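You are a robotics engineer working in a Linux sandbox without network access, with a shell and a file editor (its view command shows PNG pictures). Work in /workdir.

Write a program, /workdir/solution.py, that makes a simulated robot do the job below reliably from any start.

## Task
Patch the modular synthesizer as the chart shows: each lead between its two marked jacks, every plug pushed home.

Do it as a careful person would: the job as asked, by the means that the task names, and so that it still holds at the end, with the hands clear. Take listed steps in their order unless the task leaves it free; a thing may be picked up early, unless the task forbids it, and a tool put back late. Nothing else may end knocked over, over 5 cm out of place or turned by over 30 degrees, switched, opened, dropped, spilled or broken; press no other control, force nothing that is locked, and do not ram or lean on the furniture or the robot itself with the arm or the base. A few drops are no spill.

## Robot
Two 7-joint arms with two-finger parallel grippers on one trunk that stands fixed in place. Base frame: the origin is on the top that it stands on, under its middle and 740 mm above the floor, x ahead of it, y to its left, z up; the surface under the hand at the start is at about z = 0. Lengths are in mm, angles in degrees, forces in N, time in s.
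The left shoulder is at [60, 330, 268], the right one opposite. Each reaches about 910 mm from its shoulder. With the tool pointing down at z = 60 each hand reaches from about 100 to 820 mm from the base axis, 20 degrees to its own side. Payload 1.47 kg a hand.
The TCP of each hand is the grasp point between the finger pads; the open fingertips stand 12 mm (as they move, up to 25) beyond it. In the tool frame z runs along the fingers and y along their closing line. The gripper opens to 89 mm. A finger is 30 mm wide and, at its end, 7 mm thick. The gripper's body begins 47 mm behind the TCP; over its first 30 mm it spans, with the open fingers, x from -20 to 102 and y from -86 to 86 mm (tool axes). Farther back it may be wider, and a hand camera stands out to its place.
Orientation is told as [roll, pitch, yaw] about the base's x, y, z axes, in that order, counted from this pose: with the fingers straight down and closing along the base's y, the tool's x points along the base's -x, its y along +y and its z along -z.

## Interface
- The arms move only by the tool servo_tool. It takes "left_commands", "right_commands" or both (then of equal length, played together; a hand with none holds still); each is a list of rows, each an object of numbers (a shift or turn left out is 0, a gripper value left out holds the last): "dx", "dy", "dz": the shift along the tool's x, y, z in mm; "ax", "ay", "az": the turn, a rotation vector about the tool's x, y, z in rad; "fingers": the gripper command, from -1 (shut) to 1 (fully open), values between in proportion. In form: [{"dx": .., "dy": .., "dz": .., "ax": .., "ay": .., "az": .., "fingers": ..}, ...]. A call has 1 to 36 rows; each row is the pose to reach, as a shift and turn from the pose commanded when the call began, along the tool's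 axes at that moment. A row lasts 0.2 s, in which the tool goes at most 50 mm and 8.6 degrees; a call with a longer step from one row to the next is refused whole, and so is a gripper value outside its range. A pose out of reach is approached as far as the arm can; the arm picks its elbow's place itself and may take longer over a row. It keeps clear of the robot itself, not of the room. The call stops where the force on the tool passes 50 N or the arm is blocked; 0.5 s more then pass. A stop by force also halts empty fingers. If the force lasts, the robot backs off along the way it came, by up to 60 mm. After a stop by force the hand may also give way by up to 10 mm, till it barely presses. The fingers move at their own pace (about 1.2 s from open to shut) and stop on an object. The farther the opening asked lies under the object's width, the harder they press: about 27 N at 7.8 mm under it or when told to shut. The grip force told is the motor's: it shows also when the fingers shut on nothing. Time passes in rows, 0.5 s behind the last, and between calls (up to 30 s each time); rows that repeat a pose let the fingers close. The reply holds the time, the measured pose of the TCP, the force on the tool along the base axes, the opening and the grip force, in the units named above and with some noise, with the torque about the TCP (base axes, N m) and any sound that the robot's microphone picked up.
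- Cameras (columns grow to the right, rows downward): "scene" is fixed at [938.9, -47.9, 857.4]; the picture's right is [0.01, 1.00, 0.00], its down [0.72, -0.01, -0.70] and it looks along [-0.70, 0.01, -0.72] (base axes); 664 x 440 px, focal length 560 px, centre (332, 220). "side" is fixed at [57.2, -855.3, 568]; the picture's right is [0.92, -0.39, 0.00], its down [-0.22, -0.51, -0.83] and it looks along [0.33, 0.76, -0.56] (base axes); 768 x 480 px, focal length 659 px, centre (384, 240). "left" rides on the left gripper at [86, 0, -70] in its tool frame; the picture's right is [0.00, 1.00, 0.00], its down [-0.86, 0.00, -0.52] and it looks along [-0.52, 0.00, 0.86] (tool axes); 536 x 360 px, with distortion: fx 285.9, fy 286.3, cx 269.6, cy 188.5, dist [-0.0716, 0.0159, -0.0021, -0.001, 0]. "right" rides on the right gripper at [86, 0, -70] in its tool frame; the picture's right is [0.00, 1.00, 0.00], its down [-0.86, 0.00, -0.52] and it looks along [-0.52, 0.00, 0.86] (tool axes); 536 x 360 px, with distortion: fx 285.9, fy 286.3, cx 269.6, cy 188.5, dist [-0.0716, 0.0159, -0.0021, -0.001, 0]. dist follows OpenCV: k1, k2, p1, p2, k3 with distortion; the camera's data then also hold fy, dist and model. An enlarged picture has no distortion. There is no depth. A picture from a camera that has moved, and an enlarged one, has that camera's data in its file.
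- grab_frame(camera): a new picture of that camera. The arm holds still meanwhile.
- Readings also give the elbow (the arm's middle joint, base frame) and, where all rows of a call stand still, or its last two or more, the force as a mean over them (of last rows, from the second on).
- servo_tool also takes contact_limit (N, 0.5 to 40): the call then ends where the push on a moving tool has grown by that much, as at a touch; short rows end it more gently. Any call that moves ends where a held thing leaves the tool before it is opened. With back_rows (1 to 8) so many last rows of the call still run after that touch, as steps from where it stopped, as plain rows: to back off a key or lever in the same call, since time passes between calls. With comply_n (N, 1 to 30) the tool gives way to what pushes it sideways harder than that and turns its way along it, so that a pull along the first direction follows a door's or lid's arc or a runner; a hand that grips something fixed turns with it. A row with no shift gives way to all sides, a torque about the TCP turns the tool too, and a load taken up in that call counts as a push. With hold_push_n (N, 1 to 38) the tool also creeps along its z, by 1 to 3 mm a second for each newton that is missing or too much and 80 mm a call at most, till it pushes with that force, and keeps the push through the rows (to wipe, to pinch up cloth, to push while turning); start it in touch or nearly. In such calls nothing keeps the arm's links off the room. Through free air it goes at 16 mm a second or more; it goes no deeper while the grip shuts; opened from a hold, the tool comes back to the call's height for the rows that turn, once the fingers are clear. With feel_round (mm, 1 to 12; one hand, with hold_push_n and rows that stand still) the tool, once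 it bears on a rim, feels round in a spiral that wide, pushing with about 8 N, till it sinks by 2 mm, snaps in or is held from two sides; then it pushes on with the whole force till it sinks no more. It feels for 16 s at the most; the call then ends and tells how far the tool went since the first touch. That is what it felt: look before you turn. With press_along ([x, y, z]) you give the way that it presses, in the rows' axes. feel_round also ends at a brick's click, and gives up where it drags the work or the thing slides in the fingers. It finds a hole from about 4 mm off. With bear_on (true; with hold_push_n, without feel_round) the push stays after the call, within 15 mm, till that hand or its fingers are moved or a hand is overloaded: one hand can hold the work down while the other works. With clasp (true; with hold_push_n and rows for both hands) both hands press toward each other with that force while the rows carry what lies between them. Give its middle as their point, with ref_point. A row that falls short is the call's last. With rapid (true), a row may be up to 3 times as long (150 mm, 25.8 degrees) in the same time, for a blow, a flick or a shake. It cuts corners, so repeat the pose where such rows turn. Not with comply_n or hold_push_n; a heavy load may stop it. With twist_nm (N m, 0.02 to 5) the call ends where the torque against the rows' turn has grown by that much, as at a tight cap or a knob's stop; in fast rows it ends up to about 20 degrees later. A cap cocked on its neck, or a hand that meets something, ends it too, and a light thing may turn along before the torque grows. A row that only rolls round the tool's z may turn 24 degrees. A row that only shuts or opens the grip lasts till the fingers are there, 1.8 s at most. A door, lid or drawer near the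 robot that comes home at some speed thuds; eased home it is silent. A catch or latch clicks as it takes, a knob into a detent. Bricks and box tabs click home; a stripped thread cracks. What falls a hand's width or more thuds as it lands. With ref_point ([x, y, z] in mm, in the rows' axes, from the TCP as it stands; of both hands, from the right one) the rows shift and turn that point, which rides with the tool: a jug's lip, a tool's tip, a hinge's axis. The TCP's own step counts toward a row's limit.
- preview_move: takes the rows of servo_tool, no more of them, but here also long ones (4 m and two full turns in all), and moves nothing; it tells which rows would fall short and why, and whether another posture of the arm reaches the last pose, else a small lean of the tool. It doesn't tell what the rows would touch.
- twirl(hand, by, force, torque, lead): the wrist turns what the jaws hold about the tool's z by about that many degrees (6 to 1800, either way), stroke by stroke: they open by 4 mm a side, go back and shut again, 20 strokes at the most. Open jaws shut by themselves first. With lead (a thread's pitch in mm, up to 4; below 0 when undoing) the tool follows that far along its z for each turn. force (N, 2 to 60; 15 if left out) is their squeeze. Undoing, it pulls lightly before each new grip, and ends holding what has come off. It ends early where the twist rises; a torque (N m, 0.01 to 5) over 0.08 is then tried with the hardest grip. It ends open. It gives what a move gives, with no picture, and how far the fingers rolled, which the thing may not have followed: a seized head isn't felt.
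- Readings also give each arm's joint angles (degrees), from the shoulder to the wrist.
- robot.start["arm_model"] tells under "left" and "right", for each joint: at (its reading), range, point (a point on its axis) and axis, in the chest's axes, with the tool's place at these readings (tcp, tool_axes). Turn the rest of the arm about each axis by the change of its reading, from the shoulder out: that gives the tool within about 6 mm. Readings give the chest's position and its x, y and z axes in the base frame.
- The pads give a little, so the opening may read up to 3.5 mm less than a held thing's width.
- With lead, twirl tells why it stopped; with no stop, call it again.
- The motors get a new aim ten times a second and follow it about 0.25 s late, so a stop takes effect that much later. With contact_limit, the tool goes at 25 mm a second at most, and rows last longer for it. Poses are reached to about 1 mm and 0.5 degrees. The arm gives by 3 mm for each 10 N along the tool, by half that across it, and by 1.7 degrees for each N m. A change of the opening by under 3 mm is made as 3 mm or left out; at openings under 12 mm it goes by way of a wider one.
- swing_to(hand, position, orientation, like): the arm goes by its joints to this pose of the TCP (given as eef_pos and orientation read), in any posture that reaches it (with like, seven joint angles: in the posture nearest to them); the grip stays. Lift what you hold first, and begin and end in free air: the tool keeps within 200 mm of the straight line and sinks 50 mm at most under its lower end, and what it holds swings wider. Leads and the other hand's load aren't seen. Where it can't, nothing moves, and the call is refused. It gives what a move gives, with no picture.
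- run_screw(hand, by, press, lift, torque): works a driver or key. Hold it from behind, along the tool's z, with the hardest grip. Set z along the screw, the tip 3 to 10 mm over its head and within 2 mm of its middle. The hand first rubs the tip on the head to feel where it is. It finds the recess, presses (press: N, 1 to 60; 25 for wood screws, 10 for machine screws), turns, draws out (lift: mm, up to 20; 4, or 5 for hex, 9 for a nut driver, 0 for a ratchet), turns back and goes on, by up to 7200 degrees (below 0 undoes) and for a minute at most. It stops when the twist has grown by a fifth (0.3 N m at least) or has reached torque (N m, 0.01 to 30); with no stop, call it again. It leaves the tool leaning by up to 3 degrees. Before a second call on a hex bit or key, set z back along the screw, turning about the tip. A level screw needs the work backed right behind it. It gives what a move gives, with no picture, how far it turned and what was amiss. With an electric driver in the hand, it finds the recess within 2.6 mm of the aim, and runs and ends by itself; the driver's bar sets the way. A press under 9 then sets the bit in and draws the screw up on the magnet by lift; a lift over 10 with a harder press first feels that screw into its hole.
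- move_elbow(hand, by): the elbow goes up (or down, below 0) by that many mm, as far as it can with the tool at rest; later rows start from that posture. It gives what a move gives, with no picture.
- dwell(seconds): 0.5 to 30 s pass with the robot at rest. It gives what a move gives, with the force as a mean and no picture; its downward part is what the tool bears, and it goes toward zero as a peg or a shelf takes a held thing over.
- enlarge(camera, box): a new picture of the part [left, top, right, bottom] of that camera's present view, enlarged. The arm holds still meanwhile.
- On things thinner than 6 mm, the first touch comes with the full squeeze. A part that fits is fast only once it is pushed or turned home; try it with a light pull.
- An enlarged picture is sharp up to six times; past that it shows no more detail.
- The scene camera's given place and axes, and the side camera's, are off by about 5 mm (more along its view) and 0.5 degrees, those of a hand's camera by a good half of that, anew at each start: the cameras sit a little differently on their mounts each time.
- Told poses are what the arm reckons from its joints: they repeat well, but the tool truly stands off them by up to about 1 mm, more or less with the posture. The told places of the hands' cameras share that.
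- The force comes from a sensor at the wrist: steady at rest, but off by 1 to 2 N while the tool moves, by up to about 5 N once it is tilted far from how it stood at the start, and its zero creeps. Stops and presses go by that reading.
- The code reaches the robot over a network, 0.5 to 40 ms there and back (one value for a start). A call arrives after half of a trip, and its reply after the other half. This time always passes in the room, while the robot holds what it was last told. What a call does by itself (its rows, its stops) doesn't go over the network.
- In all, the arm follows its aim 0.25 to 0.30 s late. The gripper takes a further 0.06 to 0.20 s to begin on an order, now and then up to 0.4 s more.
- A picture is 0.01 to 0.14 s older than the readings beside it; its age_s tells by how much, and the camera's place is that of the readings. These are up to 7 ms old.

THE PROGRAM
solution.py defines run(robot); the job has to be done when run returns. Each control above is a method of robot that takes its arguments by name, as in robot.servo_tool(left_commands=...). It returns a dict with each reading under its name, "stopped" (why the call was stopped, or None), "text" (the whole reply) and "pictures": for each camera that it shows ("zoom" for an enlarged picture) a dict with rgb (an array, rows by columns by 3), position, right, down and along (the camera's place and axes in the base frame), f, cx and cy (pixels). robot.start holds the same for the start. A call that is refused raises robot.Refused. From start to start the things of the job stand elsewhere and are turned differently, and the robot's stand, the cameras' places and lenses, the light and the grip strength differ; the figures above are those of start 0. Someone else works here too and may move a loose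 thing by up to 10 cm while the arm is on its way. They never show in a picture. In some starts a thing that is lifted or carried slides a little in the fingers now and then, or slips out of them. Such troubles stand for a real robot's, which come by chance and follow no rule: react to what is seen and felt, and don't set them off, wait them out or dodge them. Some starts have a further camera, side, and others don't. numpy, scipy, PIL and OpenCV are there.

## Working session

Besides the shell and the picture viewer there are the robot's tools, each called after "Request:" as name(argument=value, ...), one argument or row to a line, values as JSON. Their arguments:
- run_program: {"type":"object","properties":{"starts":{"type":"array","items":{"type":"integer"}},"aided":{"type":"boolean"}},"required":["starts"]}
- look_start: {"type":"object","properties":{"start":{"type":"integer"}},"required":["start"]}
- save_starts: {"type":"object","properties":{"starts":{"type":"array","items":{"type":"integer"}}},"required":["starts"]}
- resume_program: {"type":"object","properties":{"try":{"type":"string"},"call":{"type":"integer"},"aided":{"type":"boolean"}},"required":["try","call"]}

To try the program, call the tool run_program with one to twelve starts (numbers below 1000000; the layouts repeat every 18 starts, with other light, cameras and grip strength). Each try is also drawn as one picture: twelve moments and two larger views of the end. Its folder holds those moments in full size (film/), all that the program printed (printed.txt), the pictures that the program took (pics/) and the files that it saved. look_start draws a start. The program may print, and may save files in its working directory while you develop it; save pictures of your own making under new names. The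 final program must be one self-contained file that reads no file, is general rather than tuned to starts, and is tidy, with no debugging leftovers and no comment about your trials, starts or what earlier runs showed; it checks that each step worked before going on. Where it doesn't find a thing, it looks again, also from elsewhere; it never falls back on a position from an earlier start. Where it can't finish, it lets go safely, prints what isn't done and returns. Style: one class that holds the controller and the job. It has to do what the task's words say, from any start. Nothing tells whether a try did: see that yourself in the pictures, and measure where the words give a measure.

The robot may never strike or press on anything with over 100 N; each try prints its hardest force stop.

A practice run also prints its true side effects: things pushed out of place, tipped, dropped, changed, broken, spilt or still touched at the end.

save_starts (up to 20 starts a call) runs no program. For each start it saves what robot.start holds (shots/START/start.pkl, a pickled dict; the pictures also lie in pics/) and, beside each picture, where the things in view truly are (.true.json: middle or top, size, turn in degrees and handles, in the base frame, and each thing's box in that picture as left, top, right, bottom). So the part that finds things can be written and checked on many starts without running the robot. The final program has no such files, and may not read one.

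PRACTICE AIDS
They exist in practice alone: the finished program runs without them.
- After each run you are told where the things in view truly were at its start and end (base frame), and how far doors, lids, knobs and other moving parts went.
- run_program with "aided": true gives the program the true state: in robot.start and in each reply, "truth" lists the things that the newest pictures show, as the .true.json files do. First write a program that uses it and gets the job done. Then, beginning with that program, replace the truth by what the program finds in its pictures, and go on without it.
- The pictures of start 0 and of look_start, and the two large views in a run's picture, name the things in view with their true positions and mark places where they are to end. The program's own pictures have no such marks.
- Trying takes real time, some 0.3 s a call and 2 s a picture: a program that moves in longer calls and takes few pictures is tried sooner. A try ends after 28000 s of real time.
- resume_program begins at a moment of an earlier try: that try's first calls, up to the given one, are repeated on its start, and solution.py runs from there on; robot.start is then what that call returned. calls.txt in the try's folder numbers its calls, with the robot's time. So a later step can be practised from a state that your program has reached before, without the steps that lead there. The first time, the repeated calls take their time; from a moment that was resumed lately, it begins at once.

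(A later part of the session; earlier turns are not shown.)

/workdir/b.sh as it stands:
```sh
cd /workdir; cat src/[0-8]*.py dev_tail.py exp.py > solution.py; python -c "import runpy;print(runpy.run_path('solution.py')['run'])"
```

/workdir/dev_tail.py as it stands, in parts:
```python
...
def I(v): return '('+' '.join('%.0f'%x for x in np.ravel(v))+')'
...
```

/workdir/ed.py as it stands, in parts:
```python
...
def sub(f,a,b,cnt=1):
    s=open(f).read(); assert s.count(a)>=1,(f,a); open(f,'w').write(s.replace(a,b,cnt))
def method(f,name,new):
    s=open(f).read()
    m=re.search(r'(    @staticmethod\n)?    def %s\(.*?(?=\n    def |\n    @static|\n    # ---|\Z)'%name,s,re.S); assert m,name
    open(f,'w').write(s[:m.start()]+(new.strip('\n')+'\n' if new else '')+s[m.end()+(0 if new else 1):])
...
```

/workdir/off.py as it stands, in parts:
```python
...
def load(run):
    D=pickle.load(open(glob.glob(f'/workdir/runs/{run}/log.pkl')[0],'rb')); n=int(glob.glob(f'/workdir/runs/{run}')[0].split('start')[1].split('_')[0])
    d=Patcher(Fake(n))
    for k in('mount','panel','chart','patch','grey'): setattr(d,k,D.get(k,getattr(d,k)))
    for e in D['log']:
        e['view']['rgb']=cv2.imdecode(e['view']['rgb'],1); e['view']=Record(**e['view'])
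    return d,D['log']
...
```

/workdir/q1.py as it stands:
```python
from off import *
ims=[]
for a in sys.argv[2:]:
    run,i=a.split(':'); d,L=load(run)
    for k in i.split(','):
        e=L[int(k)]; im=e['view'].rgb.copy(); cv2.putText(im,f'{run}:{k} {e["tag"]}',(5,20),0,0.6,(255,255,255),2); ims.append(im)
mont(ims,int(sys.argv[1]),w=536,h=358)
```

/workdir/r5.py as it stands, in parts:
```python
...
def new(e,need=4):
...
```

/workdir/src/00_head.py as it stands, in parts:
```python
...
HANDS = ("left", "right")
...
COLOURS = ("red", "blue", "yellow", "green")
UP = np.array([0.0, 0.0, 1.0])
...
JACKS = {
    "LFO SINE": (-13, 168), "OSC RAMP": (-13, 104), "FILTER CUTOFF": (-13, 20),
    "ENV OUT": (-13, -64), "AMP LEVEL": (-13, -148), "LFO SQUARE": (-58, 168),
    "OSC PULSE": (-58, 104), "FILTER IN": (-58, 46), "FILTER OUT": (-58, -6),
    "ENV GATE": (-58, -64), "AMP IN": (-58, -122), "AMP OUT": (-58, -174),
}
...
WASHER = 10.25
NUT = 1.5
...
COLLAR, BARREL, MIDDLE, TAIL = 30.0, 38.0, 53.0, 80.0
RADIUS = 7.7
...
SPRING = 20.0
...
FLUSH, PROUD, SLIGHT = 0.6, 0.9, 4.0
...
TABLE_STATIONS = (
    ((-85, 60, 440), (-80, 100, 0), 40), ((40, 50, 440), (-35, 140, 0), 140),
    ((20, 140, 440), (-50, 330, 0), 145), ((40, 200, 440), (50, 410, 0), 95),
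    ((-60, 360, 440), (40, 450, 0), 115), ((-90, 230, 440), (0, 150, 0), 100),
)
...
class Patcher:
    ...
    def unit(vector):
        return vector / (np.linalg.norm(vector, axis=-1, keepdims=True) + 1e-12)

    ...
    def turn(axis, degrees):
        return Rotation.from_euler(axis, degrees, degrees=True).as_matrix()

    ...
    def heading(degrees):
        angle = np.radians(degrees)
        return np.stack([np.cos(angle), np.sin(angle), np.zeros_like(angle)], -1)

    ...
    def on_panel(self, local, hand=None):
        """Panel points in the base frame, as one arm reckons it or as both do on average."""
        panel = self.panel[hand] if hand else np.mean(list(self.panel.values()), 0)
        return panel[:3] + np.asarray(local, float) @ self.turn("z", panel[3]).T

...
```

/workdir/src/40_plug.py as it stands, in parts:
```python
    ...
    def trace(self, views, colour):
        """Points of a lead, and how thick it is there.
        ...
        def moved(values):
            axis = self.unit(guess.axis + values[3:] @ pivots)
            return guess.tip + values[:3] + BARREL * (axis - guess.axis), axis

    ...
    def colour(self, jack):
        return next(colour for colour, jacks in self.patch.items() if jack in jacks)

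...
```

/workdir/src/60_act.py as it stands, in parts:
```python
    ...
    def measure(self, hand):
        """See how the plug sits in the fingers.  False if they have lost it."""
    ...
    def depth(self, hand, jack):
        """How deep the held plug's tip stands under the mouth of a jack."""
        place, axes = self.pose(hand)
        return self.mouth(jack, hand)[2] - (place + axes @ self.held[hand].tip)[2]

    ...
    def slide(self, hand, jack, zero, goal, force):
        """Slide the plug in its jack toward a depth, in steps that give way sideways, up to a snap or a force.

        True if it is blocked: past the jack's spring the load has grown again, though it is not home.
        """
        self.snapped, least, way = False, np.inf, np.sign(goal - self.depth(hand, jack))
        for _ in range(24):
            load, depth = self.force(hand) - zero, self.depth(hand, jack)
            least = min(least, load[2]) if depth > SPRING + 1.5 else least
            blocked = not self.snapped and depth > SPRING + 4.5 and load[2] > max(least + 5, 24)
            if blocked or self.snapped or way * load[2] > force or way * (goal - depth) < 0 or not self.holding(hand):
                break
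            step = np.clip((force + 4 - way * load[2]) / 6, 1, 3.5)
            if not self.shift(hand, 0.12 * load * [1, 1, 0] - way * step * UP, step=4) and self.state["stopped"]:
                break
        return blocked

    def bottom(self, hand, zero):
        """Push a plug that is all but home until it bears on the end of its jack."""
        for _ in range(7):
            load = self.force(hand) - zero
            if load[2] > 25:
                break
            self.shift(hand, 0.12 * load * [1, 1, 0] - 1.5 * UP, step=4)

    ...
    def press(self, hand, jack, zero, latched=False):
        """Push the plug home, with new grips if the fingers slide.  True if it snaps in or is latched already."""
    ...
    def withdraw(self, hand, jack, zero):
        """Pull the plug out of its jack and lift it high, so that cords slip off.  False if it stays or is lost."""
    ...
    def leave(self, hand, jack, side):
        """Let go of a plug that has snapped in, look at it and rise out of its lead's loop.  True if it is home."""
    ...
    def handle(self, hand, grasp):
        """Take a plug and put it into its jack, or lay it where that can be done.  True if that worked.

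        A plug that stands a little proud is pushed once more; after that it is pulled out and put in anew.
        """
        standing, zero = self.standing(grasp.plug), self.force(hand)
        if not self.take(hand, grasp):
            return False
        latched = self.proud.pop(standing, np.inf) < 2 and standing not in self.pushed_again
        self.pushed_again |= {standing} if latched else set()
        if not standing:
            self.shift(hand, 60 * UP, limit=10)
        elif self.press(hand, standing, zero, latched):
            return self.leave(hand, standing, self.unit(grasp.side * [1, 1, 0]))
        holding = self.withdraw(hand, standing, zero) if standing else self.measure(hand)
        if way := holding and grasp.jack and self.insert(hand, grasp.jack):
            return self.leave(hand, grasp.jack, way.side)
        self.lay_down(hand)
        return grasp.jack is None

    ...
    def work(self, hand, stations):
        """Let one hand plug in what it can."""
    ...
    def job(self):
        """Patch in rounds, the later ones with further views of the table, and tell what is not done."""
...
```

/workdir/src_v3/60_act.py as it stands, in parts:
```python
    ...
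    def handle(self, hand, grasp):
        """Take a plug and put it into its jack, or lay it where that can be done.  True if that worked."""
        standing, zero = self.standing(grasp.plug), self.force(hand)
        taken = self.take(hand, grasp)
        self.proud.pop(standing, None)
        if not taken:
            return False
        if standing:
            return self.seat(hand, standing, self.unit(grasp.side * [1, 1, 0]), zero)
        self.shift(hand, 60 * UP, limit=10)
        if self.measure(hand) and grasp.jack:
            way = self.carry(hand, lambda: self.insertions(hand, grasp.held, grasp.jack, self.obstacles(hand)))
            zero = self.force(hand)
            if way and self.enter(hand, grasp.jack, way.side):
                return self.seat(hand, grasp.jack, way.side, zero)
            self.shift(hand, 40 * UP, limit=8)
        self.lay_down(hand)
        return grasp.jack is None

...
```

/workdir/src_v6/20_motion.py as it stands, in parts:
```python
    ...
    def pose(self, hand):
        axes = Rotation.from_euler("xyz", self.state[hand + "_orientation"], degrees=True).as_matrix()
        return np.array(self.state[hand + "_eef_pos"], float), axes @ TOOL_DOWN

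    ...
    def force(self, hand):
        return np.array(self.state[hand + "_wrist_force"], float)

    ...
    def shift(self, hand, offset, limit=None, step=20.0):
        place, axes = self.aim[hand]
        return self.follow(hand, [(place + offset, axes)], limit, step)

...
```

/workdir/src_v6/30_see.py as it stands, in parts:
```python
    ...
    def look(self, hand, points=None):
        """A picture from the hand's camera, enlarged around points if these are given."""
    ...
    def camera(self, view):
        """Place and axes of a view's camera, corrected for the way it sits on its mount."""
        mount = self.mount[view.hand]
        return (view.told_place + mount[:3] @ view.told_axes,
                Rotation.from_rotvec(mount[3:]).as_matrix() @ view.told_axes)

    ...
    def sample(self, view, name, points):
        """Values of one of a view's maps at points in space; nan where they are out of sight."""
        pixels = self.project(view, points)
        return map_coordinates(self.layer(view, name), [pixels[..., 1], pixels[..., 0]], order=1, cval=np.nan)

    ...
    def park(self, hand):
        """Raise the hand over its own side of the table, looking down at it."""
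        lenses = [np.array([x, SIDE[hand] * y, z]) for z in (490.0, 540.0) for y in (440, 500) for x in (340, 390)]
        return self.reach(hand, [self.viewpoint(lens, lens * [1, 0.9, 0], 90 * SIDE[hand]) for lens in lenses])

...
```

```bash
cd /workdir && cat ed.py | head -30 && cat > e9.py <<'E'
from ed import *
method(G,'rise','''    def rise(self, hand, jack):
        """How far the plug in a jack stands above home, seen from aslant; inf if there is none, nan if unclear.

        The lower edge of its barrel is measured against the front edge of the jack's washer, where no other
        lead's cord covers it.
        """
        centre, heights = self.on_panel([*JACKS[jack], 0], hand), np.arange(-4, 42, 0.2)
        view = self.look(hand, centre + 20 * UP + 28 * np.r_[np.eye(3), -np.eye(3)])
        front = self.unit((self.camera(view)[0] - centre) * [1, 1, 0])
        spokes = np.array([front @ self.turn("z", angle) for angle in np.linspace(-30, 30, 7)])
        lifted = centre + heights[:, None, None] * UP
        tints = {colour: self.sample(view, colour, lifted + RADIUS * spokes) for colour in COLOURS}
        tint = np.minimum(tints.pop(self.colour(jack)), 0.5)
        light = self.sample(view, "light", lifted[heights < 4] + WASHER * spokes)
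        if np.isnan(tint).any() or np.isnan(light).any():
            return np.nan
        if tint.mean() < 0.03:
            return np.inf
        covered = np.max(list(tints.values()), 0) > 0.6
        barrel = np.cumsum((0.5 * tint.max() - tint) * ~covered, 0).argmax(0)
        rises = heights[barrel] - heights[np.diff(light, axis=0).argmin(0)] - (NUT + BARREL - COLLAR)
        rises = rises[~maximum_filter(covered, (9, 1))[barrel, np.arange(len(spokes))]]
        rise = np.median(rises) if len(rises) else np.nan
        return rise if np.sum(np.abs(rises - rise) < 0.7) >= 5 and rise > -2 else np.nan
''')
E
python e9.py && grep -n "def rise" -A28 src/40_plug.py | head -34
```

```text
import re
def sub(f,a,b,cnt=1):
    s=open(f).read(); assert s.count(a)>=1,(f,a); open(f,'w').write(s.replace(a,b,cnt))
def method(f,name,new):
    s=open(f).read()
    m=re.search(r'(    @staticmethod\n)?    def %s\(.*?(?=\n    def |\n    @static|\n    # ---|\Z)'%name,s,re.S); assert m,name
    open(f,'w').write(s[:m.start()]+(new.strip('\n')+'\n' if new else '')+s[m.end()+(0 if new else 1):])
H,K,M,S,G,P,A=['src/%s.py'%n for n in('00_head','10_kin','20_motion','30_see','40_plug','50_plan','60_act')]
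225:    def rise(self, hand, jack):
226-        """How far the plug in a jack stands above home, seen from aslant; inf if there is none, nan if unclear.
227-
228-        The lower edge of its barrel is measured against the front edge of the jack's washer, where no other
229-        lead's cord covers it.
230-        """
231-        centre, heights = self.on_panel([*JACKS[jack], 0], hand), np.arange(-4, 42, 0.2)
232-        view = self.look(hand, centre + 20 * UP + 28 * np.r_[np.eye(3), -np.eye(3)])
233-        front = self.unit((self.camera(view)[0] - centre) * [1, 1, 0])
234-        spokes = np.array([front @ self.turn("z", angle) for angle in np.linspace(-30, 30, 7)])
235-        lifted = centre + heights[:, None, None] * UP
236-        tints = {colour: self.sample(view, colour, lifted + RADIUS * spokes) for colour in COLOURS}
237-        tint = np.minimum(tints.pop(self.colour(jack)), 0.5)
238-        light = self.sample(view, "light", lifted[heights < 4] + WASHER * spokes)
239-        if np.isnan(tint).any() or np.isnan(light).any():
240-            return np.nan
241-        if tint.mean() < 0.03:
242-            return np.inf
243-        covered = np.max(list(tints.values()), 0) > 0.6
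244-        barrel = np.cumsum((0.5 * tint.max() - tint) * ~covered, 0).argmax(0)
245-        rises = heights[barrel] - heights[np.diff(light, axis=0).argmin(0)] - (NUT + BARREL - COLLAR)
246-        rises = rises[~maximum_filter(covered, (9, 1))[barrel, np.arange(len(spokes))]]
247-        rise = np.median(rises) if len(rises) else np.nan
248-        return rise if np.sum(np.abs(rises - rise) < 0.7) >= 5 and rise > -2 else np.nan
249-
250-    def conclude(self, jack, rises):
251-        """Note how high the plug in a jack stands.  Two views must agree, unless a seated plug has barely moved."""
252-        rises = np.sort(np.minimum(rises, COLLAR))
253-        slight = rises[rises < SLIGHT] if jack in self.seated else []
```

```bash
cd /workdir && cat > r6.py <<'E'
from off import *
from r5 import D,new
import itertools
bad=0;n=0
for run,es in itertools.groupby(D,key=lambda e:e['run']):
    if run[:3] not in('029','032','033'): continue
    d,L=load(run)
    for e in es:
        v=L[e['i']]['view']; d.look=lambda *a:v
        a,b=d.rise(v.hand,e['jack']),new(e,5); n+=1; v.maps={}
        if not np.isclose(a,b,equal_nan=True): print(run,e['i'],a,b)
print(n)
E
python r6.py; cat > body5.py <<'E'
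CASES={1110:('FILTER OUT',192),1405:('FILTER OUT',192),694:('FILTER IN',228)}
def body(d,hand,S):
    t=d.state['t']; jack,az=CASES[min(CASES,key=lambda k:abs(k-t))]
    d.calibrated=set(HANDS)
    d.leave(hand,jack,d.heading(float(az))); print(I(d.pose(hand)[0]),d.seated,d.proud)
    d.work(hand,TABLE_STATIONS)
    d.park(hand); d.job(); print(d.seated,d.proud)
E
python mkres.py body5.py 029_start2018:150:1110.2 029_start2030:176:1405.0 029_start2022:87:694.6 && sh b.sh
```

```text
032_start2030 7 2.5000000000000107 2.6000000000000103
303
<function run at 0x7fd12e522700>
```

Request:
resume_program(
  try="029_start2030",
  call=921,
)

```text
start 2030: the program ran to its end; ended at 2520 s after 730 calls; force stops 0; side effects: none; picture: runs/034_start2030/film.png
truly, at the start (base frame, mm): red patch lead middle [224.0, 217.0, 4.0]; red patch plug middle [82.0, 213.0, 8.0], turned -79.0 degrees; red patch plug middle [92.0, 166.0, 8.0], turned -79.0 degrees; blue patch lead middle [354.0, 289.0, 4.0]; blue patch plug middle [213.0, 282.0, 8.0], turned -77.0 degrees; blue patch plug middle [224.0, 235.0, 8.0], turned -76.0 degrees; yellow patch lead middle [287.0, -433.0, 4.0]; yellow patch plug middle [148.0, -422.0, 8.0], turned -85.0 degrees; yellow patch plug middle [148.0, -461.0, 8.0], turned -88.0 degrees; green patch lead middle [354.0, -337.0, 4.0]; green patch plug middle [211.0, -303.0, 8.0], turned -97.0 degrees; green patch plug middle [221.0, -342.0, 8.0], turned -101.0 degrees; modular pitch knob middle [362.0, 64.0, 62.0], turned to 135.0 degrees (shut 0.0, open 270.0); modular rate knob middle [362.0, 128.0, 62.0], turned to 135.0 degrees (shut 0.0, open 270.0); modular volume knob middle [362.0, -188.0, 62.0], turned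 to 135.0 degrees (shut 0.0, open 270.0); modular tone knob middle [362.0, -20.0, 62.0], turned to 135.0 degrees (shut 0.0, open 270.0)
truly, at the end (base frame, mm): red patch lead middle [244.0, 71.0, 180.0]; red patch plug middle [288.0, 64.0, 60.0], turned 64.0 degrees; red patch plug middle [243.0, 6.0, 60.0], turned 80.0 degrees; blue patch lead middle [240.0, 38.0, 105.0]; blue patch plug middle [288.0, 128.0, 60.0], turned -56.0 degrees; blue patch plug middle [288.0, -20.0, 60.0], turned -143.0 degrees; yellow patch lead middle [191.0, -109.0, 171.0]; yellow patch plug middle [243.0, -46.0, 61.0], turned -121.0 degrees; yellow patch plug middle [243.0, -162.0, 60.0], turned -151.0 degrees; green patch lead middle [248.0, -90.0, 131.0]; green patch plug middle [288.0, -104.0, 60.0], turned -21.0 degrees; green patch plug middle [288.0, -188.0, 60.0], turned -160.0 degrees; modular volume knob middle [362.0, -188.0, 62.0], turned to 135.0 degrees (shut 0.0, open 270.0)
truly, parts that move: modular pitch knob turns from 0 (shut) to 270 (open) degrees: 135 at the start, 135 to 135 on the way, 135 at the end; modular rate knob turns from 0 (shut) to 270 (open) degrees: 135 at the start, 135 to 135 on the way, 135 at the end; modular volume knob turns from 0 (shut) to 270 (open) degrees: 135 at the start, 135 to 135 on the way, 135 at the end; modular tone knob turns from 0 (shut) to 270 (open) degrees: 135 at the start, 135 to 135 on the way, 135 at the end; modular decay knob turns from 0 (shut) to 270 (open) degrees: 135 at the start, 135 to 135 on the way, 135 at the end
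(146 -68 329) {'LFO SINE': 'blue', 'FILTER CUTOFF': 'blue', 'OSC RAMP': 'red', 'FILTER IN': 'red', 'AMP LEVEL': 'green', 'ENV OUT': 'green', 'AMP IN': 'yellow'} {'FILTER OUT': np.float64(3.5000000000000107)}
Not done: no plug is home in FILTER OUT
{'LFO SINE': 'blue', 'FILTER CUTOFF': 'blue', 'OSC RAMP': 'red', 'FILTER IN': 'red', 'AMP LEVEL': 'green', 'ENV OUT': 'green', 'AMP IN': 'yellow'} {}
seat failed ['FILTER OUT 3.5', 'FILTER OUT nan']@8; unseated {'FILTER OUT'}@93; seat failed ['FILTER OUT inf', 'FILTER OUT inf']@146
```

```bash
cd /workdir && cp final_028.py solution.py && cut -c1-260 runs/034_start2030/trace.txt | head -90
```

```text
[c7 1421s p2] SEAT False ['FILTER OUT 3.5', 'FILTER OUT nan']
[c8 1421s p2] !! seat failed ['FILTER OUT 3.5', 'FILTER OUT nan']
[c22 1435s p8] SURVEY right y(243 -45 27) az180 el-90 s1.00
[c23 1435s p8] PLAN y(243 -45 27) az180 el-90 s1.00 -> FILTER OUT slant 45 behind 0 side [-0.9  0.5  0. ] J(86 9 8 135 -40 70 -30) cost -32.5 nos 0 1s
[c40 1469s p8] SLIDE 33.0  snap 26.7/0 26.6/8 27.0/20 28.5/21 ['heard: snap'] 30.1/24
[c41 1470s p8] BOTTOM 30.1/24 30.1/27
[c49 1486s p10] SEAT True ['FILTER OUT nan', 'FILTER OUT nan']
[c74 1525s p15] CHECK left ['OSC RAMP -0.1', 'FILTER IN nan', 'LFO SINE 0.3', 'FILTER CUTOFF -0.1', 'FILTER IN -0.3']
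[c93 1554s p22] CHECK right ['FILTER OUT nan', 'AMP IN -0.3', 'ENV OUT 0.1', 'AMP LEVEL 0.1', 'FILTER OUT 1.3']
[c93 1554s p22] !! unseated {'FILTER OUT'}
[c120 1591s p31] SURVEY left y(243 -45 25) az180 el-90 s1.00
[c121 1591s p31] PLAN y(243 -45 25) az180 el-90 s1.00 -> FILTER OUT slant 36 behind 0 side [0.9 0.5 0. ] J(39 14 -3 127 38 62 41) cost -26.4 nos 0 2s
[c137 1618s p31] BOTTOM 28.4/2 28.3/5 28.3/8 28.4/12 28.4/14 28.5/17 28.8/20 29.1/23
[c145 1634s p33] SEAT False ['FILTER OUT inf', 'FILTER OUT inf']
[c146 1634s p33] !! seat failed ['FILTER OUT inf', 'FILTER OUT inf']
[c170 1663s p42] SURVEY left 
[c170 1663s p42] PLAN None nos 0 0s
[c194 1700s p51] SURVEY right 
[c194 1700s p51] PLAN None nos 0 0s
[c208 1726s p56] CHECK left ['OSC RAMP -0.1', 'FILTER IN nan', 'LFO SINE 0.3', 'FILTER CUTOFF -0.1', 'FILTER IN -0.3']
[c228 1758s p63] CHECK right ['FILTER OUT nan', 'AMP IN -0.3', 'ENV OUT -0.1', 'AMP LEVEL 0.1', 'FILTER OUT 0.3']
[c254 1793s p72] SURVEY left 
[c254 1793s p72] PLAN None nos 0 0s
[c276 1818s p81] SURVEY right 
[c276 1818s p81] PLAN None nos 0 0s
[c288 1838s p86] CHECK left ['OSC RAMP -0.1', 'FILTER IN nan', 'LFO SINE 0.3', 'FILTER CUTOFF -0.1', 'FILTER IN -0.3']
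[c308 1872s p93] CHECK right ['FILTER OUT nan', 'AMP IN -0.3', 'ENV OUT 0.1', 'AMP LEVEL -0.1', 'FILTER OUT 0.3']
[c335 1909s p102] SURVEY left 
[c335 1909s p102] PLAN None nos 0 0s
[c359 1945s p111] SURVEY right 
[c359 1945s p111] PLAN None nos 0 0s
[c373 1971s p116] CHECK left ['OSC RAMP 0.1', 'FILTER IN nan', 'LFO SINE 0.3', 'FILTER CUTOFF -0.1', 'FILTER IN -0.3']
[c393 2004s p123] CHECK right ['FILTER OUT nan', 'AMP IN -0.3', 'ENV OUT -0.1', 'AMP LEVEL 0.1', 'FILTER OUT 0.1']
[c419 2039s p132] SURVEY left 
[c419 2039s p132] PLAN None nos 0 0s
[c441 2065s p141] SURVEY right 
[c441 2065s p141] PLAN None nos 0 0s
[c453 2085s p146] CHECK left ['OSC RAMP 0.1', 'FILTER IN nan', 'LFO SINE 0.3', 'FILTER CUTOFF -0.1', 'FILTER IN -0.3']
[c473 2118s p153] CHECK right ['FILTER OUT nan', 'AMP IN -0.3', 'ENV OUT 0.1', 'AMP LEVEL 0.1', 'FILTER OUT 0.1']
[c501 2157s p162] SURVEY left 
[c501 2157s p162] PLAN None nos 0 0s
[c525 2195s p171] SURVEY right 
[c525 2195s p171] PLAN None nos 0 0s
[c539 2220s p176] CHECK left ['OSC RAMP 0.1', 'FILTER IN nan', 'LFO SINE 0.3', 'FILTER CUTOFF -0.1', 'FILTER IN -0.3']
[c559 2253s p183] CHECK right ['FILTER OUT nan', 'AMP IN -0.3', 'ENV OUT 0.1', 'AMP LEVEL 0.1', 'FILTER OUT 0.1']
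[c586 2290s p192] SURVEY left 
[c586 2290s p192] PLAN None nos 0 0s
[c608 2317s p201] SURVEY right 
[c608 2317s p201] PLAN None nos 0 0s
[c620 2336s p206] CHECK left ['OSC RAMP -0.1', 'FILTER IN nan', 'LFO SINE 0.3', 'FILTER CUTOFF -0.1', 'FILTER IN -0.3']
[c640 2369s p213] CHECK right ['FILTER OUT nan', 'AMP IN -0.1', 'ENV OUT -0.1', 'AMP LEVEL -0.1', 'FILTER OUT 0.3']
[c667 2410s p222] SURVEY left 
[c667 2410s p222] PLAN None nos 0 0s
[c691 2448s p231] SURVEY right 
[c691 2448s p231] PLAN None nos 0 0s
[c705 2474s p236] CHECK left ['OSC RAMP -0.1', 'FILTER IN nan', 'LFO SINE 0.3', 'FILTER CUTOFF -0.1', 'FILTER IN -0.3']
[c725 2507s p243] CHECK right ['FILTER OUT nan', 'AMP IN -0.3', 'ENV OUT -0.1', 'AMP LEVEL -0.1', 'FILTER OUT 0.1']
```

```bash
cd /workdir && python q1.py 3 034_start2030:8,9,20,21,31,32,61,62,242
```

```text
(no output)
```

View /workdir/v/a.png

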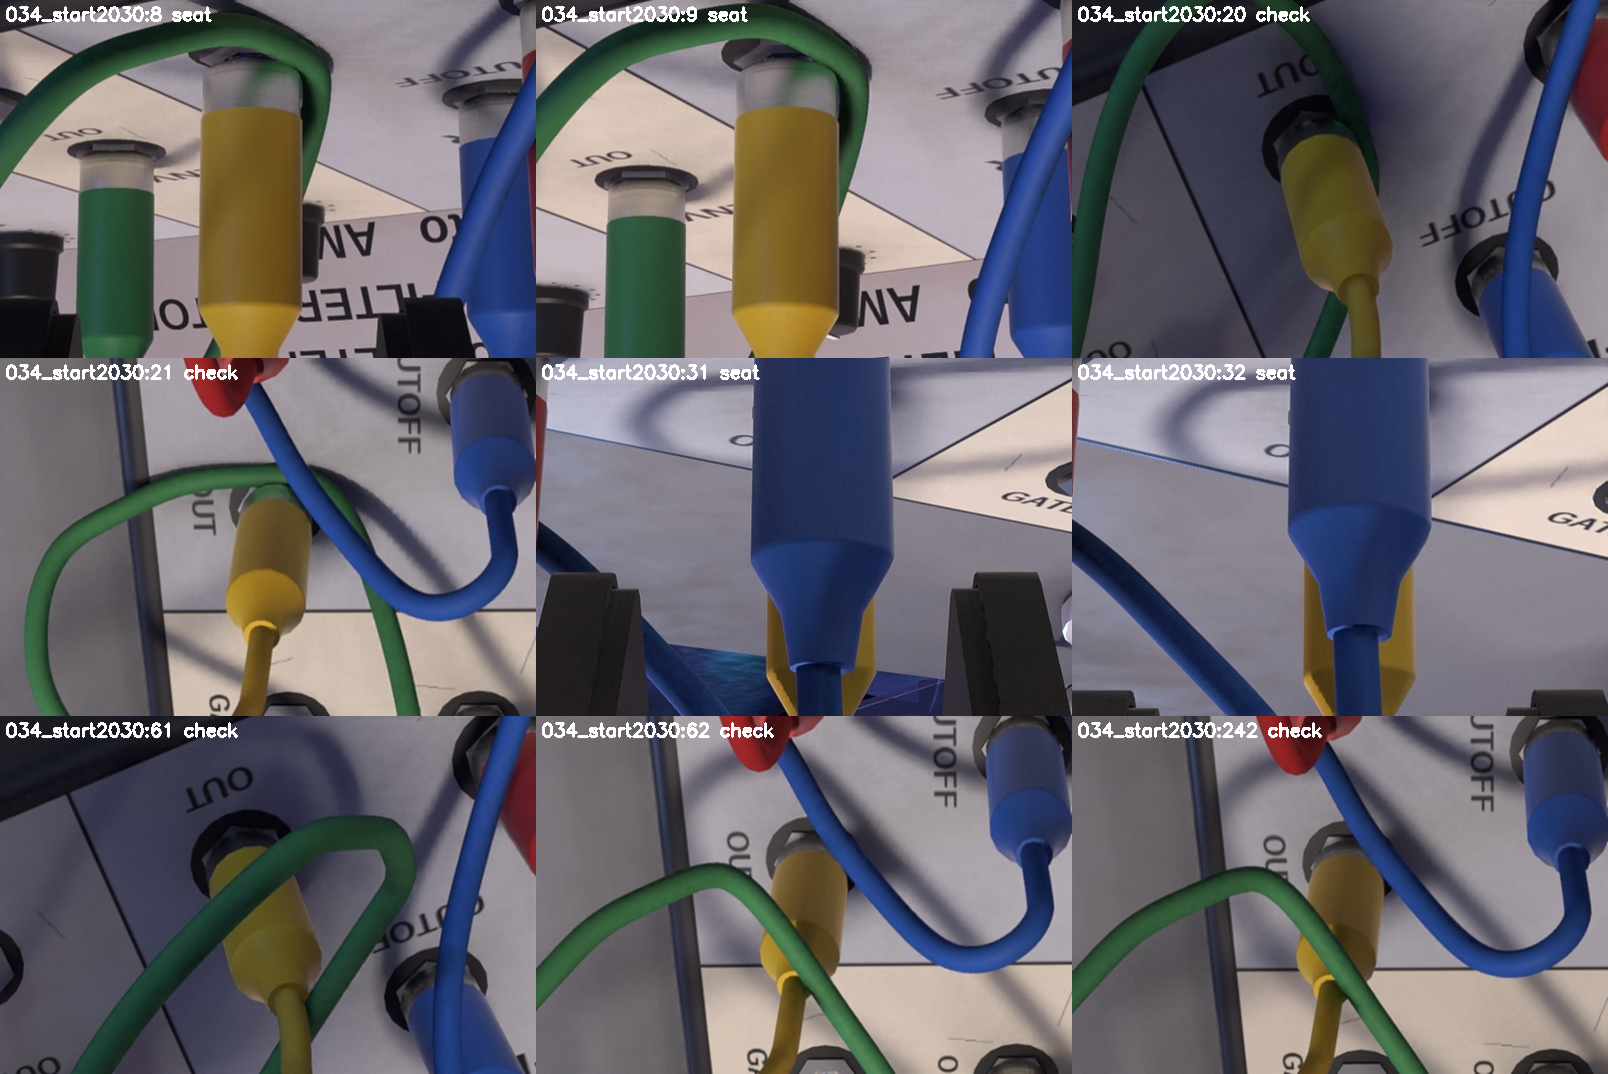

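```bash
cd /workdir && cat > s3.py <<'E'
import glob,re,numpy as np
R=[]
for f in sorted(glob.glob('runs/02[3579]_*/trace.txt')):
    L=open(f).read().split('\n')
    for i,l in enumerate(L):
        if 'SLIDE 33' in l and ' snap' in l:
            pre=l.split("['heard")[0]; v=np.array([(float(a),float(b)) for a,b in re.findall(r'(-?[\d.]+)/(-?\d+)',pre)])
            if not len(v): continue
            m=v[v[:,0]>21.5]
            if len(m)<1: continue
            g=max([m[k,1]-m[:k+1,1].min() for k in range(len(m)) if m[k,0]>24.5] or [0])
            seat=next((x for x in L[i:i+6] if 'SEAT' in x),'')
            R.append((g,f[5:19],l.split('snap',1)[1][-110:],seat.split('SEAT')[-1]))
print(len(R),np.bincount([int(r[0]) for r in R]))
for r in sorted(R)[::-1][:22]: print(*r)
E
python s3.py
```

```text
297 [243  47   2   1   0   1   0   0   0   1   0   1   0   0   0   0   0   1]
17.0 029_start2027/  23.7/1 23.6/8 23.9/18 25.8/18 28.9/18 ['heard: snap'] 30.5/23  True ['AMP IN nan']
11.0 029_start2030/  9.5/0 11.9/3 15.1/4 18.4/4 20.3/9 23.2/11 25.7/12 27.3/21 29.0/22 ['heard: snap'] 29.8/26  True ['FILTER OUT 1.5', 'FILTER OUT nan']
9.0 023_start4/tra  23.5/1 23.6/9 27.4/10 ['heard: snap'] 30.3/12  True ['OSC RAMP 0.1']
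5.0 023_start9/tra  14.4/2 16.2/8 17.3/13 18.7/20 20.0/25 22.4/20 26.0/18 27.9/23 ['heard: snap'] 29.3/25  True ['AMP IN nan']
3.0 029_start2033/  8.4/-0 11.3/4 14.1/5 17.0/7 17.6/15 21.7/14 24.1/15 27.0/17 ['heard: snap'] 30.0/18  True ['AMP IN nan']
2.0 029_start2033/  8.8/-0 10.8/2 13.7/6 17.5/6 17.7/13 19.9/16 22.7/16 25.5/18 ['heard: snap'] 30.3/14  True ['OSC RAMP 0.1']
2.0 027_start143/t  8.2/-0 10.6/2 13.6/5 16.8/5 18.4/12 20.3/16 22.8/17 25.1/18 27.2/19 ['heard: snap'] 29.7/22  True ['AMP IN nan']
1.0 029_start2030/  9.4/0 11.5/3 14.5/4 18.0/5 18.9/12 20.3/17 25.0/12 28.6/13 ['heard: snap'] 30.9/14  True ['OSC RAMP 0.1']
1.0 029_start2030/  8.8/0 11.0/3 12.7/8 16.3/7 18.0/13 20.0/17 20.8/22 24.4/17 27.8/18 ['heard: snap'] 30.9/19  True ['FILTER IN nan']
1.0 029_start2028/  8.6/-0 11.1/5 13.5/7 17.3/7 17.4/15 19.8/19 20.9/23 24.9/16 27.8/17 ['heard: snap'] 31.2/18  True ['ENV OUT 0.1']
1.0 029_start2027/  9.5/0 11.1/4 14.6/4 18.0/8 18.7/12 21.4/14 25.0/14 28.2/15 ['heard: snap'] 29.9/21  True ['AMP LEVEL -0.1']
1.0 029_start2027/  8.9/2 11.5/4 14.1/6 17.4/6 19.3/12 20.3/18 23.9/16 26.7/17 ['heard: snap'] 30.3/16  True ['OSC RAMP nan']
1.0 029_start2025/  8.8/0 11.0/4 15.2/4 17.6/5 18.9/11 20.1/17 25.4/11 28.3/12 ['heard: snap'] 30.4/19  True ['FILTER IN nan']
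1.0 029_start2025/  8.7/1 11.1/4 13.8/6 17.4/7 18.8/12 19.5/19 20.8/23 25.8/17 28.9/18 ['heard: snap'] 31.1/19  True ['OSC RAMP -0.1']
1.0 029_start2024/  9.0/-0 11.9/3 14.2/6 17.4/5 18.3/12 20.5/16 24.7/14 27.5/15 ['heard: snap'] 31.4/15  True ['OSC RAMP 0.1']
1.0 029_start2024/  8.8/1 10.2/6 13.3/7 14.4/14 14.4/21 19.7/14 23.9/12 27.3/13 ['heard: snap'] 30.4/14  True ['ENV OUT nan']
1.0 029_start2024/  8.5/0 10.5/5 13.0/6 16.8/6 17.4/11 18.7/16 19.2/22 22.5/17 25.6/18 ['heard: snap'] 28.8/16  True ['FILTER OUT -0.1']
1.0 029_start2023/  8.6/0 10.9/4 13.5/7 16.5/6 18.2/12 19.6/18 22.4/17 25.3/18 28.3/17 ['heard: snap'] 30.2/21  True ['FILTER IN 0.1']
1.0 029_start2022/  9.0/0 10.9/4 14.2/6 17.0/6 17.9/14 19.2/19 19.8/22 23.4/18 26.2/19 ['heard: snap'] 29.5/18  True ['FILTER CUTOFF 0.1']
1.0 029_start2020/  9.1/2 11.2/4 15.0/4 17.4/6 18.4/12 21.9/13 25.0/14 ['heard: snap'] 28.9/12  True ['FILTER CUTOFF 0.1']
1.0 029_start2020/  8.8/2 10.5/7 13.8/6 16.7/7 17.9/15 18.8/21 23.5/16 26.2/17 ['heard: snap'] 29.4/17  True ['AMP IN 0.1']
1.0 027_start143/t  8.6/-0 10.9/4 14.3/5 16.8/6 19.1/13 21.2/16 24.7/15 27.7/16 ['heard: snap'] 29.7/21  True ['FILTER IN 0.1']
```

```bash
cd /workdir && cat > e10.py <<'E'
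from ed import *
sub(G,'''        if tint.mean() < 0.03:
            return np.inf
        covered = np.max(list(tints.values()), 0) > 0.6
''','''        covered = np.max(list(tints.values()), 0) > 0.6
        if tint.mean() < 0.03:
            return np.inf if covered.mean() < 0.4 else np.nan
''')
sub(G,'''Two views must agree, unless a seated plug has barely moved."""
        rises = np.sort(np.minimum(rises, COLLAR))
        slight = rises[rises < SLIGHT] if jack in self.seated else []
        trusted = slight if len(slight) else rises[:-1][np.diff(rises) < 2][:1]
''','''Unless that height is slight, two views must agree."""
        rises = np.sort(np.minimum(rises, COLLAR))
        trusted = rises[rises < SLIGHT] if rises[0] < SLIGHT else rises[:-1][np.diff(rises) < 2][:1]
''')
sub(A,'''        self.snapped, least, way = False, np.inf, np.sign(goal - self.depth(hand, jack))
''','''        self.snapped, least, start = False, np.inf, self.depth(hand, jack)
        way, firm = np.sign(goal - start), 24 * (start > SPRING)
''')
sub(A,'load[2] > max(least + 5, 24)','load[2] > max(least + 6, firm)')
sub(A,'''        for _ in range(7):
            load = self.force(hand) - zero
            if load[2] > 25:''','''        for _ in range(10):
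            load = self.force(hand) - zero
            if load[2] > 25:''')
sub(A,'''        A plug that stands a little proud is pushed once more; after that it is pulled out and put in anew.
''','''        A plug that stands proud is pushed once more; the next time it is pulled out and put in anew.
''')
sub(A,'''        latched = self.proud.pop(standing, np.inf) < 2 and standing not in self.pushed_again
        self.pushed_again |= {standing} if latched else set()
        if not standing:
            self.shift(hand, 60 * UP, limit=10)
        elif self.press(hand, standing, zero, latched):
''','''        latched = self.proud.pop(standing, np.inf) < 2
        self.pushed_again ^= {standing}
        if not standing:
            self.shift(hand, 60 * UP, limit=10)
        elif standing in self.pushed_again and self.press(hand, standing, zero, latched):
''')
E
python e10.py && grep -n "def conclude" -A28 src/40_plug.py; grep -n "def handle" -A24 src/60_act.py; sed -n 1,200p src/10_kin.py
```

```text
250:    def conclude(self, jack, rises):
251-        """Note how high the plug in a jack stands.  Unless that height is slight, two views must agree."""
252-        rises = np.sort(np.minimum(rises, COLLAR))
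253-        trusted = rises[rises < SLIGHT] if rises[0] < SLIGHT else rises[:-1][np.diff(rises) < 2][:1]
254-        if not len(trusted):
255-            return
256-        self.seated.pop(jack, None)
257-        self.proud.pop(jack, None)
258-        rise = np.median(trusted)
259-        if rise < PROUD:
260-            self.seated[jack] = self.colour(jack)
261-        elif rise < COLLAR:
262-            self.proud[jack] = rise
263-
264-    def check(self, hand):
265-        """Look from the side at the marked jacks on the hand's half of the panel, to see which plugs are home."""
266-        rises = {jack: [] for jacks in self.patch.values() for jack in jacks if SIDE[hand] * JACKS[jack][1] > 0}
267-        for station in CHECK_STATIONS:
268-            if rises and self.visit(hand, station):
269-                rises = {jack: [*seen, self.rise(hand, jack)] for jack, seen in rises.items()}
270-                rises = {jack: seen for jack, seen in rises.items() if not (jack in self.seated and seen[-1] < FLUSH)}
271-        for jack, seen in rises.items():
272-            self.conclude(jack, seen)
246:    def handle(self, hand, grasp):
247-        """Take a plug and put it into its jack, or lay it where that can be done.  True if that worked.
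248-
249-        A plug that stands proud is pushed once more; the next time it is pulled out and put in anew.
250-        """
251-        standing, zero = self.standing(grasp.plug), self.force(hand)
252-        if not self.take(hand, grasp):
253-            return False
254-        latched = self.proud.pop(standing, np.inf) < 2
255-        self.pushed_again ^= {standing}
256-        if not standing:
257-            self.shift(hand, 60 * UP, limit=10)
258-        elif standing in self.pushed_again and self.press(hand, standing, zero, latched):
259-            return self.leave(hand, standing, self.unit(grasp.side * [1, 1, 0]))
260-        holding = self.withdraw(hand, standing, zero) if standing else self.measure(hand)
261-        if way := holding and grasp.jack and self.insert(hand, grasp.jack):
262-            return self.leave(hand, grasp.jack, way.side)
263-        self.lay_down(hand)
264-        return grasp.jack is None
265-
266-    # ---------------------------------------------------------------- the job
267-
268-    def work(self, hand, stations):
269-        """Let one hand plug in what it can."""
270-        failures = 0
    # ---------------------------------------------------------------- kinematics

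    def arm_model(self, hand):
        model = self.state["arm_model"][hand]
        chest = np.array(self.state["chest position"])
        axes = self.unit(np.array(model["axis"]))
        return Record(at=np.radians(model["at"]), limits=np.radians(model["range"]), axes=axes,
                      points=np.array(model["point"]) + chest, tcp=np.array(model["tcp"]) + chest,
                      tool=Rotation.from_matrix(np.array(model["tool_axes"]).T).as_matrix(),
                      cross=np.array([np.cross(np.eye(3), axis) for axis in axes]))

    def chain(self, hand, joints):
        """TCP, tool axes, joint places and joint axes for a batch of postures."""
        arm = self.arm[hand]
        change = np.atleast_2d(joints) - arm.at
        sin, cos = np.sin(change)[..., None, None], np.cos(change)[..., None, None]
        frame = np.tile(np.eye(3), (len(change), 1, 1))
        shift = np.zeros((len(change), 3))
        places, axes = [], []
        for i, cross in enumerate(arm.cross):
            places.append(frame @ arm.points[i] + shift)
            axes.append(frame @ arm.axes[i])
            frame = frame @ (np.eye(3) + sin[:, i] * cross + (1 - cos[:, i]) * (cross @ cross))
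            shift = places[-1] - frame @ arm.points[i]
        return frame @ arm.tcp + shift, frame @ arm.tool, np.stack(places, 1), np.stack(axes, 1)

    def excess(self, hand, joints):
        """How far the joints stand inside the margin at their ends (signed)."""
        limits = self.arm[hand].limits
        return joints - np.clip(joints, limits[:, 0] + JOINT_MARGIN, limits[:, 1] - JOINT_MARGIN)

    def strain(self, hand, joints):
        return (np.sum((EASY_WEIGHT * (joints - EASY)) ** 2, -1) + 1.5 * np.exp(-5 * joints[..., 5] ** 2)
                + np.sum((8 * self.excess(hand, joints)) ** 2, -1))

    def solve(self, hand, place, axes, joints, ease=True, steps=25):
        """Inverse kinematics for a batch; axes may be None.  Gives the joints and which are exact."""
        joints = np.array(np.atleast_2d(joints), float)
        limits = self.arm[hand].limits + np.radians([4, -4])
        for step in range(steps + 1):
            tcp, tool, places, pivots = self.chain(hand, joints)
            error = (place - tcp) / 300
            jacobian = np.cross(pivots, tcp[:, None] - places) / 300
            if axes is not None:
                rest = axes @ tool.transpose(0, 2, 1)
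                spin = (rest - rest.transpose(0, 2, 1))[:, [2, 0, 1], [1, 2, 0]] / 2
                size = np.arctan2(np.linalg.norm(spin, axis=1), (np.trace(rest, axis1=1, axis2=2) - 1) / 2)
                error = np.c_[error, self.unit(spin) * size[:, None]]
                jacobian = np.concatenate([jacobian, pivots], 2)
            if step == steps:
                return joints, np.linalg.norm(error, axis=1) < 0.006
            excess = self.excess(hand, joints)
            pull = 1e-4 * ease * EASY_WEIGHT ** 2
            wall = 3e-3 * (excess != 0)
            damping = 1e-4 + 0.01 * np.sum(error * error, 1, keepdims=True)
            normal = jacobian @ jacobian.transpose(0, 2, 1) + (pull + wall + damping)[:, None] * np.eye(7)
            slope = (jacobian @ error[..., None])[..., 0] - pull * (joints - EASY) - wall * excess
            move = np.linalg.solve(normal, slope[..., None])[..., 0]
            move /= np.maximum(1, np.abs(move).max(1, keepdims=True) / 0.5)
            joints = np.clip(joints + move, limits[:, 0], limits[:, 1])

    def postures(self, hand, poses):
        """The distinct easy postures for each pose, as (index of the pose, joints)."""
        if not poses:
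            return np.zeros(0, int), np.zeros((0, 7))
        seeds = np.radians([[40, 0, 0, 130, roll, 70, spin] for roll in (-70, 0, 70) for spin in (-130, 0, 130)])
        owner = np.repeat(np.arange(len(poses)), len(seeds))
        place, axes = (np.array(part)[owner] for part in zip(*poses))
        joints = np.tile(seeds, (len(poses), 1))
        reach = place - 200 * axes[:, :, 2] - self.arm[hand].points[0]
        joints[:, 0] = np.arctan2(reach[:, 1], reach[:, 0]) * self.arm[hand].axes[0, 2]
        joints, exact = self.solve(hand, place, axes, joints)
        strain = self.strain(hand, joints)
        kept = []
        for i in sorted(np.flatnonzero(exact & (strain < 7)), key=lambda i: (owner[i], strain[i])):
            twins = [k for k in kept[-len(seeds):] if owner[k] == owner[i]]
            if all(np.abs(joints[k] - joints[i]).max() > 0.7 for k in twins):
                kept.append(i)
        return owner[kept], joints[kept]

    # ---------------------------------------------------------------- clearance

    @staticmethod
    def hand_balls(width):
        """The gripper as balls (x, y, z, radius with its margin) in the tool frame."""
        y = width / 2
        paired = [(x, y + 3.5, z, 3) for x in (-12.5, 12.5) for z in (22, 11, 0, -11)]
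        paired += [(0, y + 3.5, 22, 3), (0, y + 7, 9, 8), (0, y + 7, -7, 8), (0, y + 11, -22, 15),
                   (0, 22, -38, 17), (0, y + 28, -35, 12), (0, y + 43, -46, 13), (0, 52, -62, 13),
                   (-13, 40, -58, 15), (13, 40, -58, 15), (0, 28, -72, 29), (0, 23, -102, 34),
                   (0, 17, -135, 40), (-48, 9, -88, 14), (-48, 9, -112, 14)]
        single = [(0, 0, -68, 30), (92, 0, -82, 24), (72, 0, -97, 13), (55, 0, -108, 13),
                  (0, 0, -172, 54), (0, 0, -208, 54), (0, 0, -243, 58)]
        paired = np.array(paired, float)
        return np.r_[paired, paired * [1, -1, 1, 1], single]

    def tool_balls(self, width, plug=None):
        balls = self.hand_balls(width)
        if plug is None:
            return balls
        spots = ((3, 5), (17, 5), (37, 9), (52, 9), (66, 9), (82, 6))
        return np.r_[balls, [[*(plug.tip - s * plug.axis), radius] for s, radius in spots]]

    def body(self, hand, joints, balls):
        """Centres (postures, balls, 3) and radii of the tool's balls followed by the arm's."""
        tcp, tool, places, _ = self.chain(hand, joints)
        centres = tcp[:, None] + balls[:, :3] @ tool.transpose(0, 2, 1)
        elbow, wrist = places[:, 3], places[:, 5]
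        arm = [wrist + (elbow - wrist) * part for part in (0, 0.2, 0.4, 0.6, 0.8, 1)]
        radii = np.r_[balls[:, 3], 65, 60, 60, 65, 70, 75]
        return np.concatenate([centres, np.stack(arm, 1)], 1), radii, places

    def obstacles(self, hand, spare=None):
        """Boxes, rods and cords that this hand has to keep clear of, but for one spared plug or jack."""
        boxes, rods = [], [([0, 0, 0], [0, 0, 1200], 25), ([0, 0, 0], [0, 0, 45], 55)]
        for arm in self.arm.values():
            foot = arm.points[0] * [1, 1, 0]
            rods.append((foot, arm.points[0], 69))
        other = HANDS[hand == "left"]
        tcp, tool, places, _ = (part[0] for part in self.chain(other, self.joints(other)))
        wrist = tcp - 243 * tool[:, 2]
        rods += [(places[1], places[3], 100), (places[3], places[5], 75), (places[5], wrist, 70),
                 (wrist, tcp - 30 * tool[:, 2], 85), (wrist, tcp + tool @ LENS, 45)]
        if self.panel:
            own = hand if hand in self.panel else None
            frame = self.on_panel(np.eye(3), own) - self.on_panel(np.zeros(3), own)
            boxes.append((self.on_panel([0, 0, -50], own), frame, np.r_[CASE, 50]))
            boxes += [(self.on_panel([0, end * (CASE[1] - 6), -46], own), frame, np.r_[CASE[0], 6, 50])
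                      for end in (-1, 1)]
            boxes += [(self.on_panel([100, end * (BENCH + 300), 0], own), frame, np.array([400, 300, 320]))
                      for end in (-1, 1)]
            rods += [(knob, knob + 14 * UP, 14) for knob in self.on_panel(KNOBS, own)]
            rods += [(self.mouth(jack, own), self.mouth(jack, own) + 48 * UP, 10)
                     for jack in self.seated if jack != spare]
        if self.chart is not None:
            frame = self.chart_frame(self.chart)
            middle = self.on_chart(self.chart, [0, CHART_SIZE[1] / 2]) + 60 * frame[2]
            boxes.append((middle, frame, np.r_[CHART_SIZE / 2 + 10, 70]))
        rods += [(plug.tip - 25 * plug.axis, plug.tip - 70 * plug.axis, 8)
                 for plug in self.loose if plug is not spare]
        starts, ends, radii = (np.array(part, float) for part in zip(*rods))
        cords = []
        for colour, points in self.cords.items():
            if isinstance(spare, Record) and spare.colour == colour:
                points = points[self.beside(points, spare) > 12]
            cords.append(points)
        return Record(boxes=boxes, starts=starts, ends=ends, radii=radii, floor=self.floor(hand),
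                      cords=self.cloud(cords))

    @staticmethod
    def cloud(parts):
        return cKDTree(np.concatenate([np.full((1, 3), -1000.0), *parts]))

    def room(self, points, world):
        """Signed distance from points to the nearest obstacle."""
        flat = points.reshape(-1, 3)
        distance = (self.rod_distance(flat, world.starts, world.ends) - world.radii).min(1)
        distance = np.minimum(distance, flat[:, 2] - world.floor)
        for middle, frame, half in world.boxes:
            beyond = np.abs((flat - middle) @ frame.T) - half
            outside = np.linalg.norm(np.maximum(beyond, 0), axis=1)
            distance = np.minimum(distance, outside + np.minimum(beyond.max(1), 0))
        return distance.reshape(points.shape[:-1])

    @staticmethod
    def cord_press(centres, radii, world):
        """How deep balls press into the cords that were seen."""
        return np.maximum(radii + 4 - world.cords.query(centres, distance_upper_bound=80)[0], 0)

    def snag(self, hand, joints, held):
        """For each posture, by how much a held plug's cord would be pulled taut or run through the hand."""
        tcp, tool = self.chain(hand, joints)[:2]
        tail = held.tip - (TAIL + np.clip(held.behind, 0, STIFF)) * held.axis
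        anchor = np.einsum("nj,nji->ni", held.anchor - tcp, tool)
        parts = np.linspace(0.3, 0.9, 7)[:, None, None]
        cord = (1 - parts ** 2) * tail - 220 * parts * (1 - parts) * held.axis + parts ** 2 * anchor
        apart = self.rod_distance(cord.reshape(-1, 3), np.array([[0, 0, -45.0], [0, 0, -90]]),
                                  np.array([[0, 0, -243.0], [100, 0, -82]])).reshape(len(parts), len(tcp), -1)
        stretch = np.linalg.norm(anchor - tail + 40 * held.axis, axis=1) - (CORD - 130 - max(held.behind, 0))
        return np.maximum(48 - apart.min((0, 2)), 0) + held.tied * np.maximum(stretch, 0)

    @staticmethod
    def arch(mouth, anchor):
        """Points all over the space that a cord may take up between a plug just put in and its anchor."""
        part = np.linspace(0, 1, 30)[:, None]
        rise = 660 * part * (1 - part) * UP
        line = mouth + 20 * UP + (anchor - mouth) * part ** 2 * (3 - 2 * part) + rise
        leans = np.array([[0, 0, 0], [1, 0, -0.3], [-1, 0, -0.3], [0, 1, -0.3], [0, -1, -0.3]])
        return np.concatenate([line + 0.3 * lean * rise[:, 2:] for lean in leans])

    def gaps(self, hand, joints, balls, world):
        """For each posture the gaps of all balls to hard things, and how deep they press into cords."""
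        centres, radii, places = self.body(hand, joints, balls)
        gaps = self.room(centres, world) - radii
        tool = centres[:, :len(balls)]
        shoulder, span = places[:, 1:2], places[:, 3:4] - places[:, 1:2]
        part = np.clip(np.sum((tool - shoulder) * span, 2) / np.sum(span * span, 2), 0, 1)
        own = np.linalg.norm(tool - shoulder - part[..., None] * span, axis=2) - 63 - balls[:, 3]
        gaps[:, :len(balls)] = np.minimum(gaps[:, :len(balls)], own)
        return gaps, self.cord_press(centres, radii, world).max(1)
```

```bash
cd /workdir && cat > e11.py <<'E'
from ed import *
sub(G,'if rises[0] < SLIGHT else','if any(rises < SLIGHT) else')
sub(A,'''        latched = self.proud.pop(standing, np.inf) < 2
        self.pushed_again ^= {standing}
        if not standing:
            self.shift(hand, 60 * UP, limit=10)
        elif standing in self.pushed_again and self.press(hand, standing, zero, latched):
            return self.leave(hand, standing, self.unit(grasp.side * [1, 1, 0]))
        holding = self.withdraw(hand, standing, zero) if standing else self.measure(hand)
''','''        if standing:
            latched = self.proud.pop(standing, np.inf) < 2
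            self.pushed_again ^= {standing}
            if standing in self.pushed_again and self.press(hand, standing, zero, latched):
                return self.leave(hand, standing, self.unit(grasp.side * [1, 1, 0]))
            holding = self.withdraw(hand, standing, zero)
        else:
            self.shift(hand, 60 * UP, limit=10)
            holding = self.measure(hand)
''')
E
python e11.py && python mkres.py body5.py 029_start2030:176:1405.0 && sh b.sh
```

```text
<function run at 0x7fe32fb7e8e0>
```

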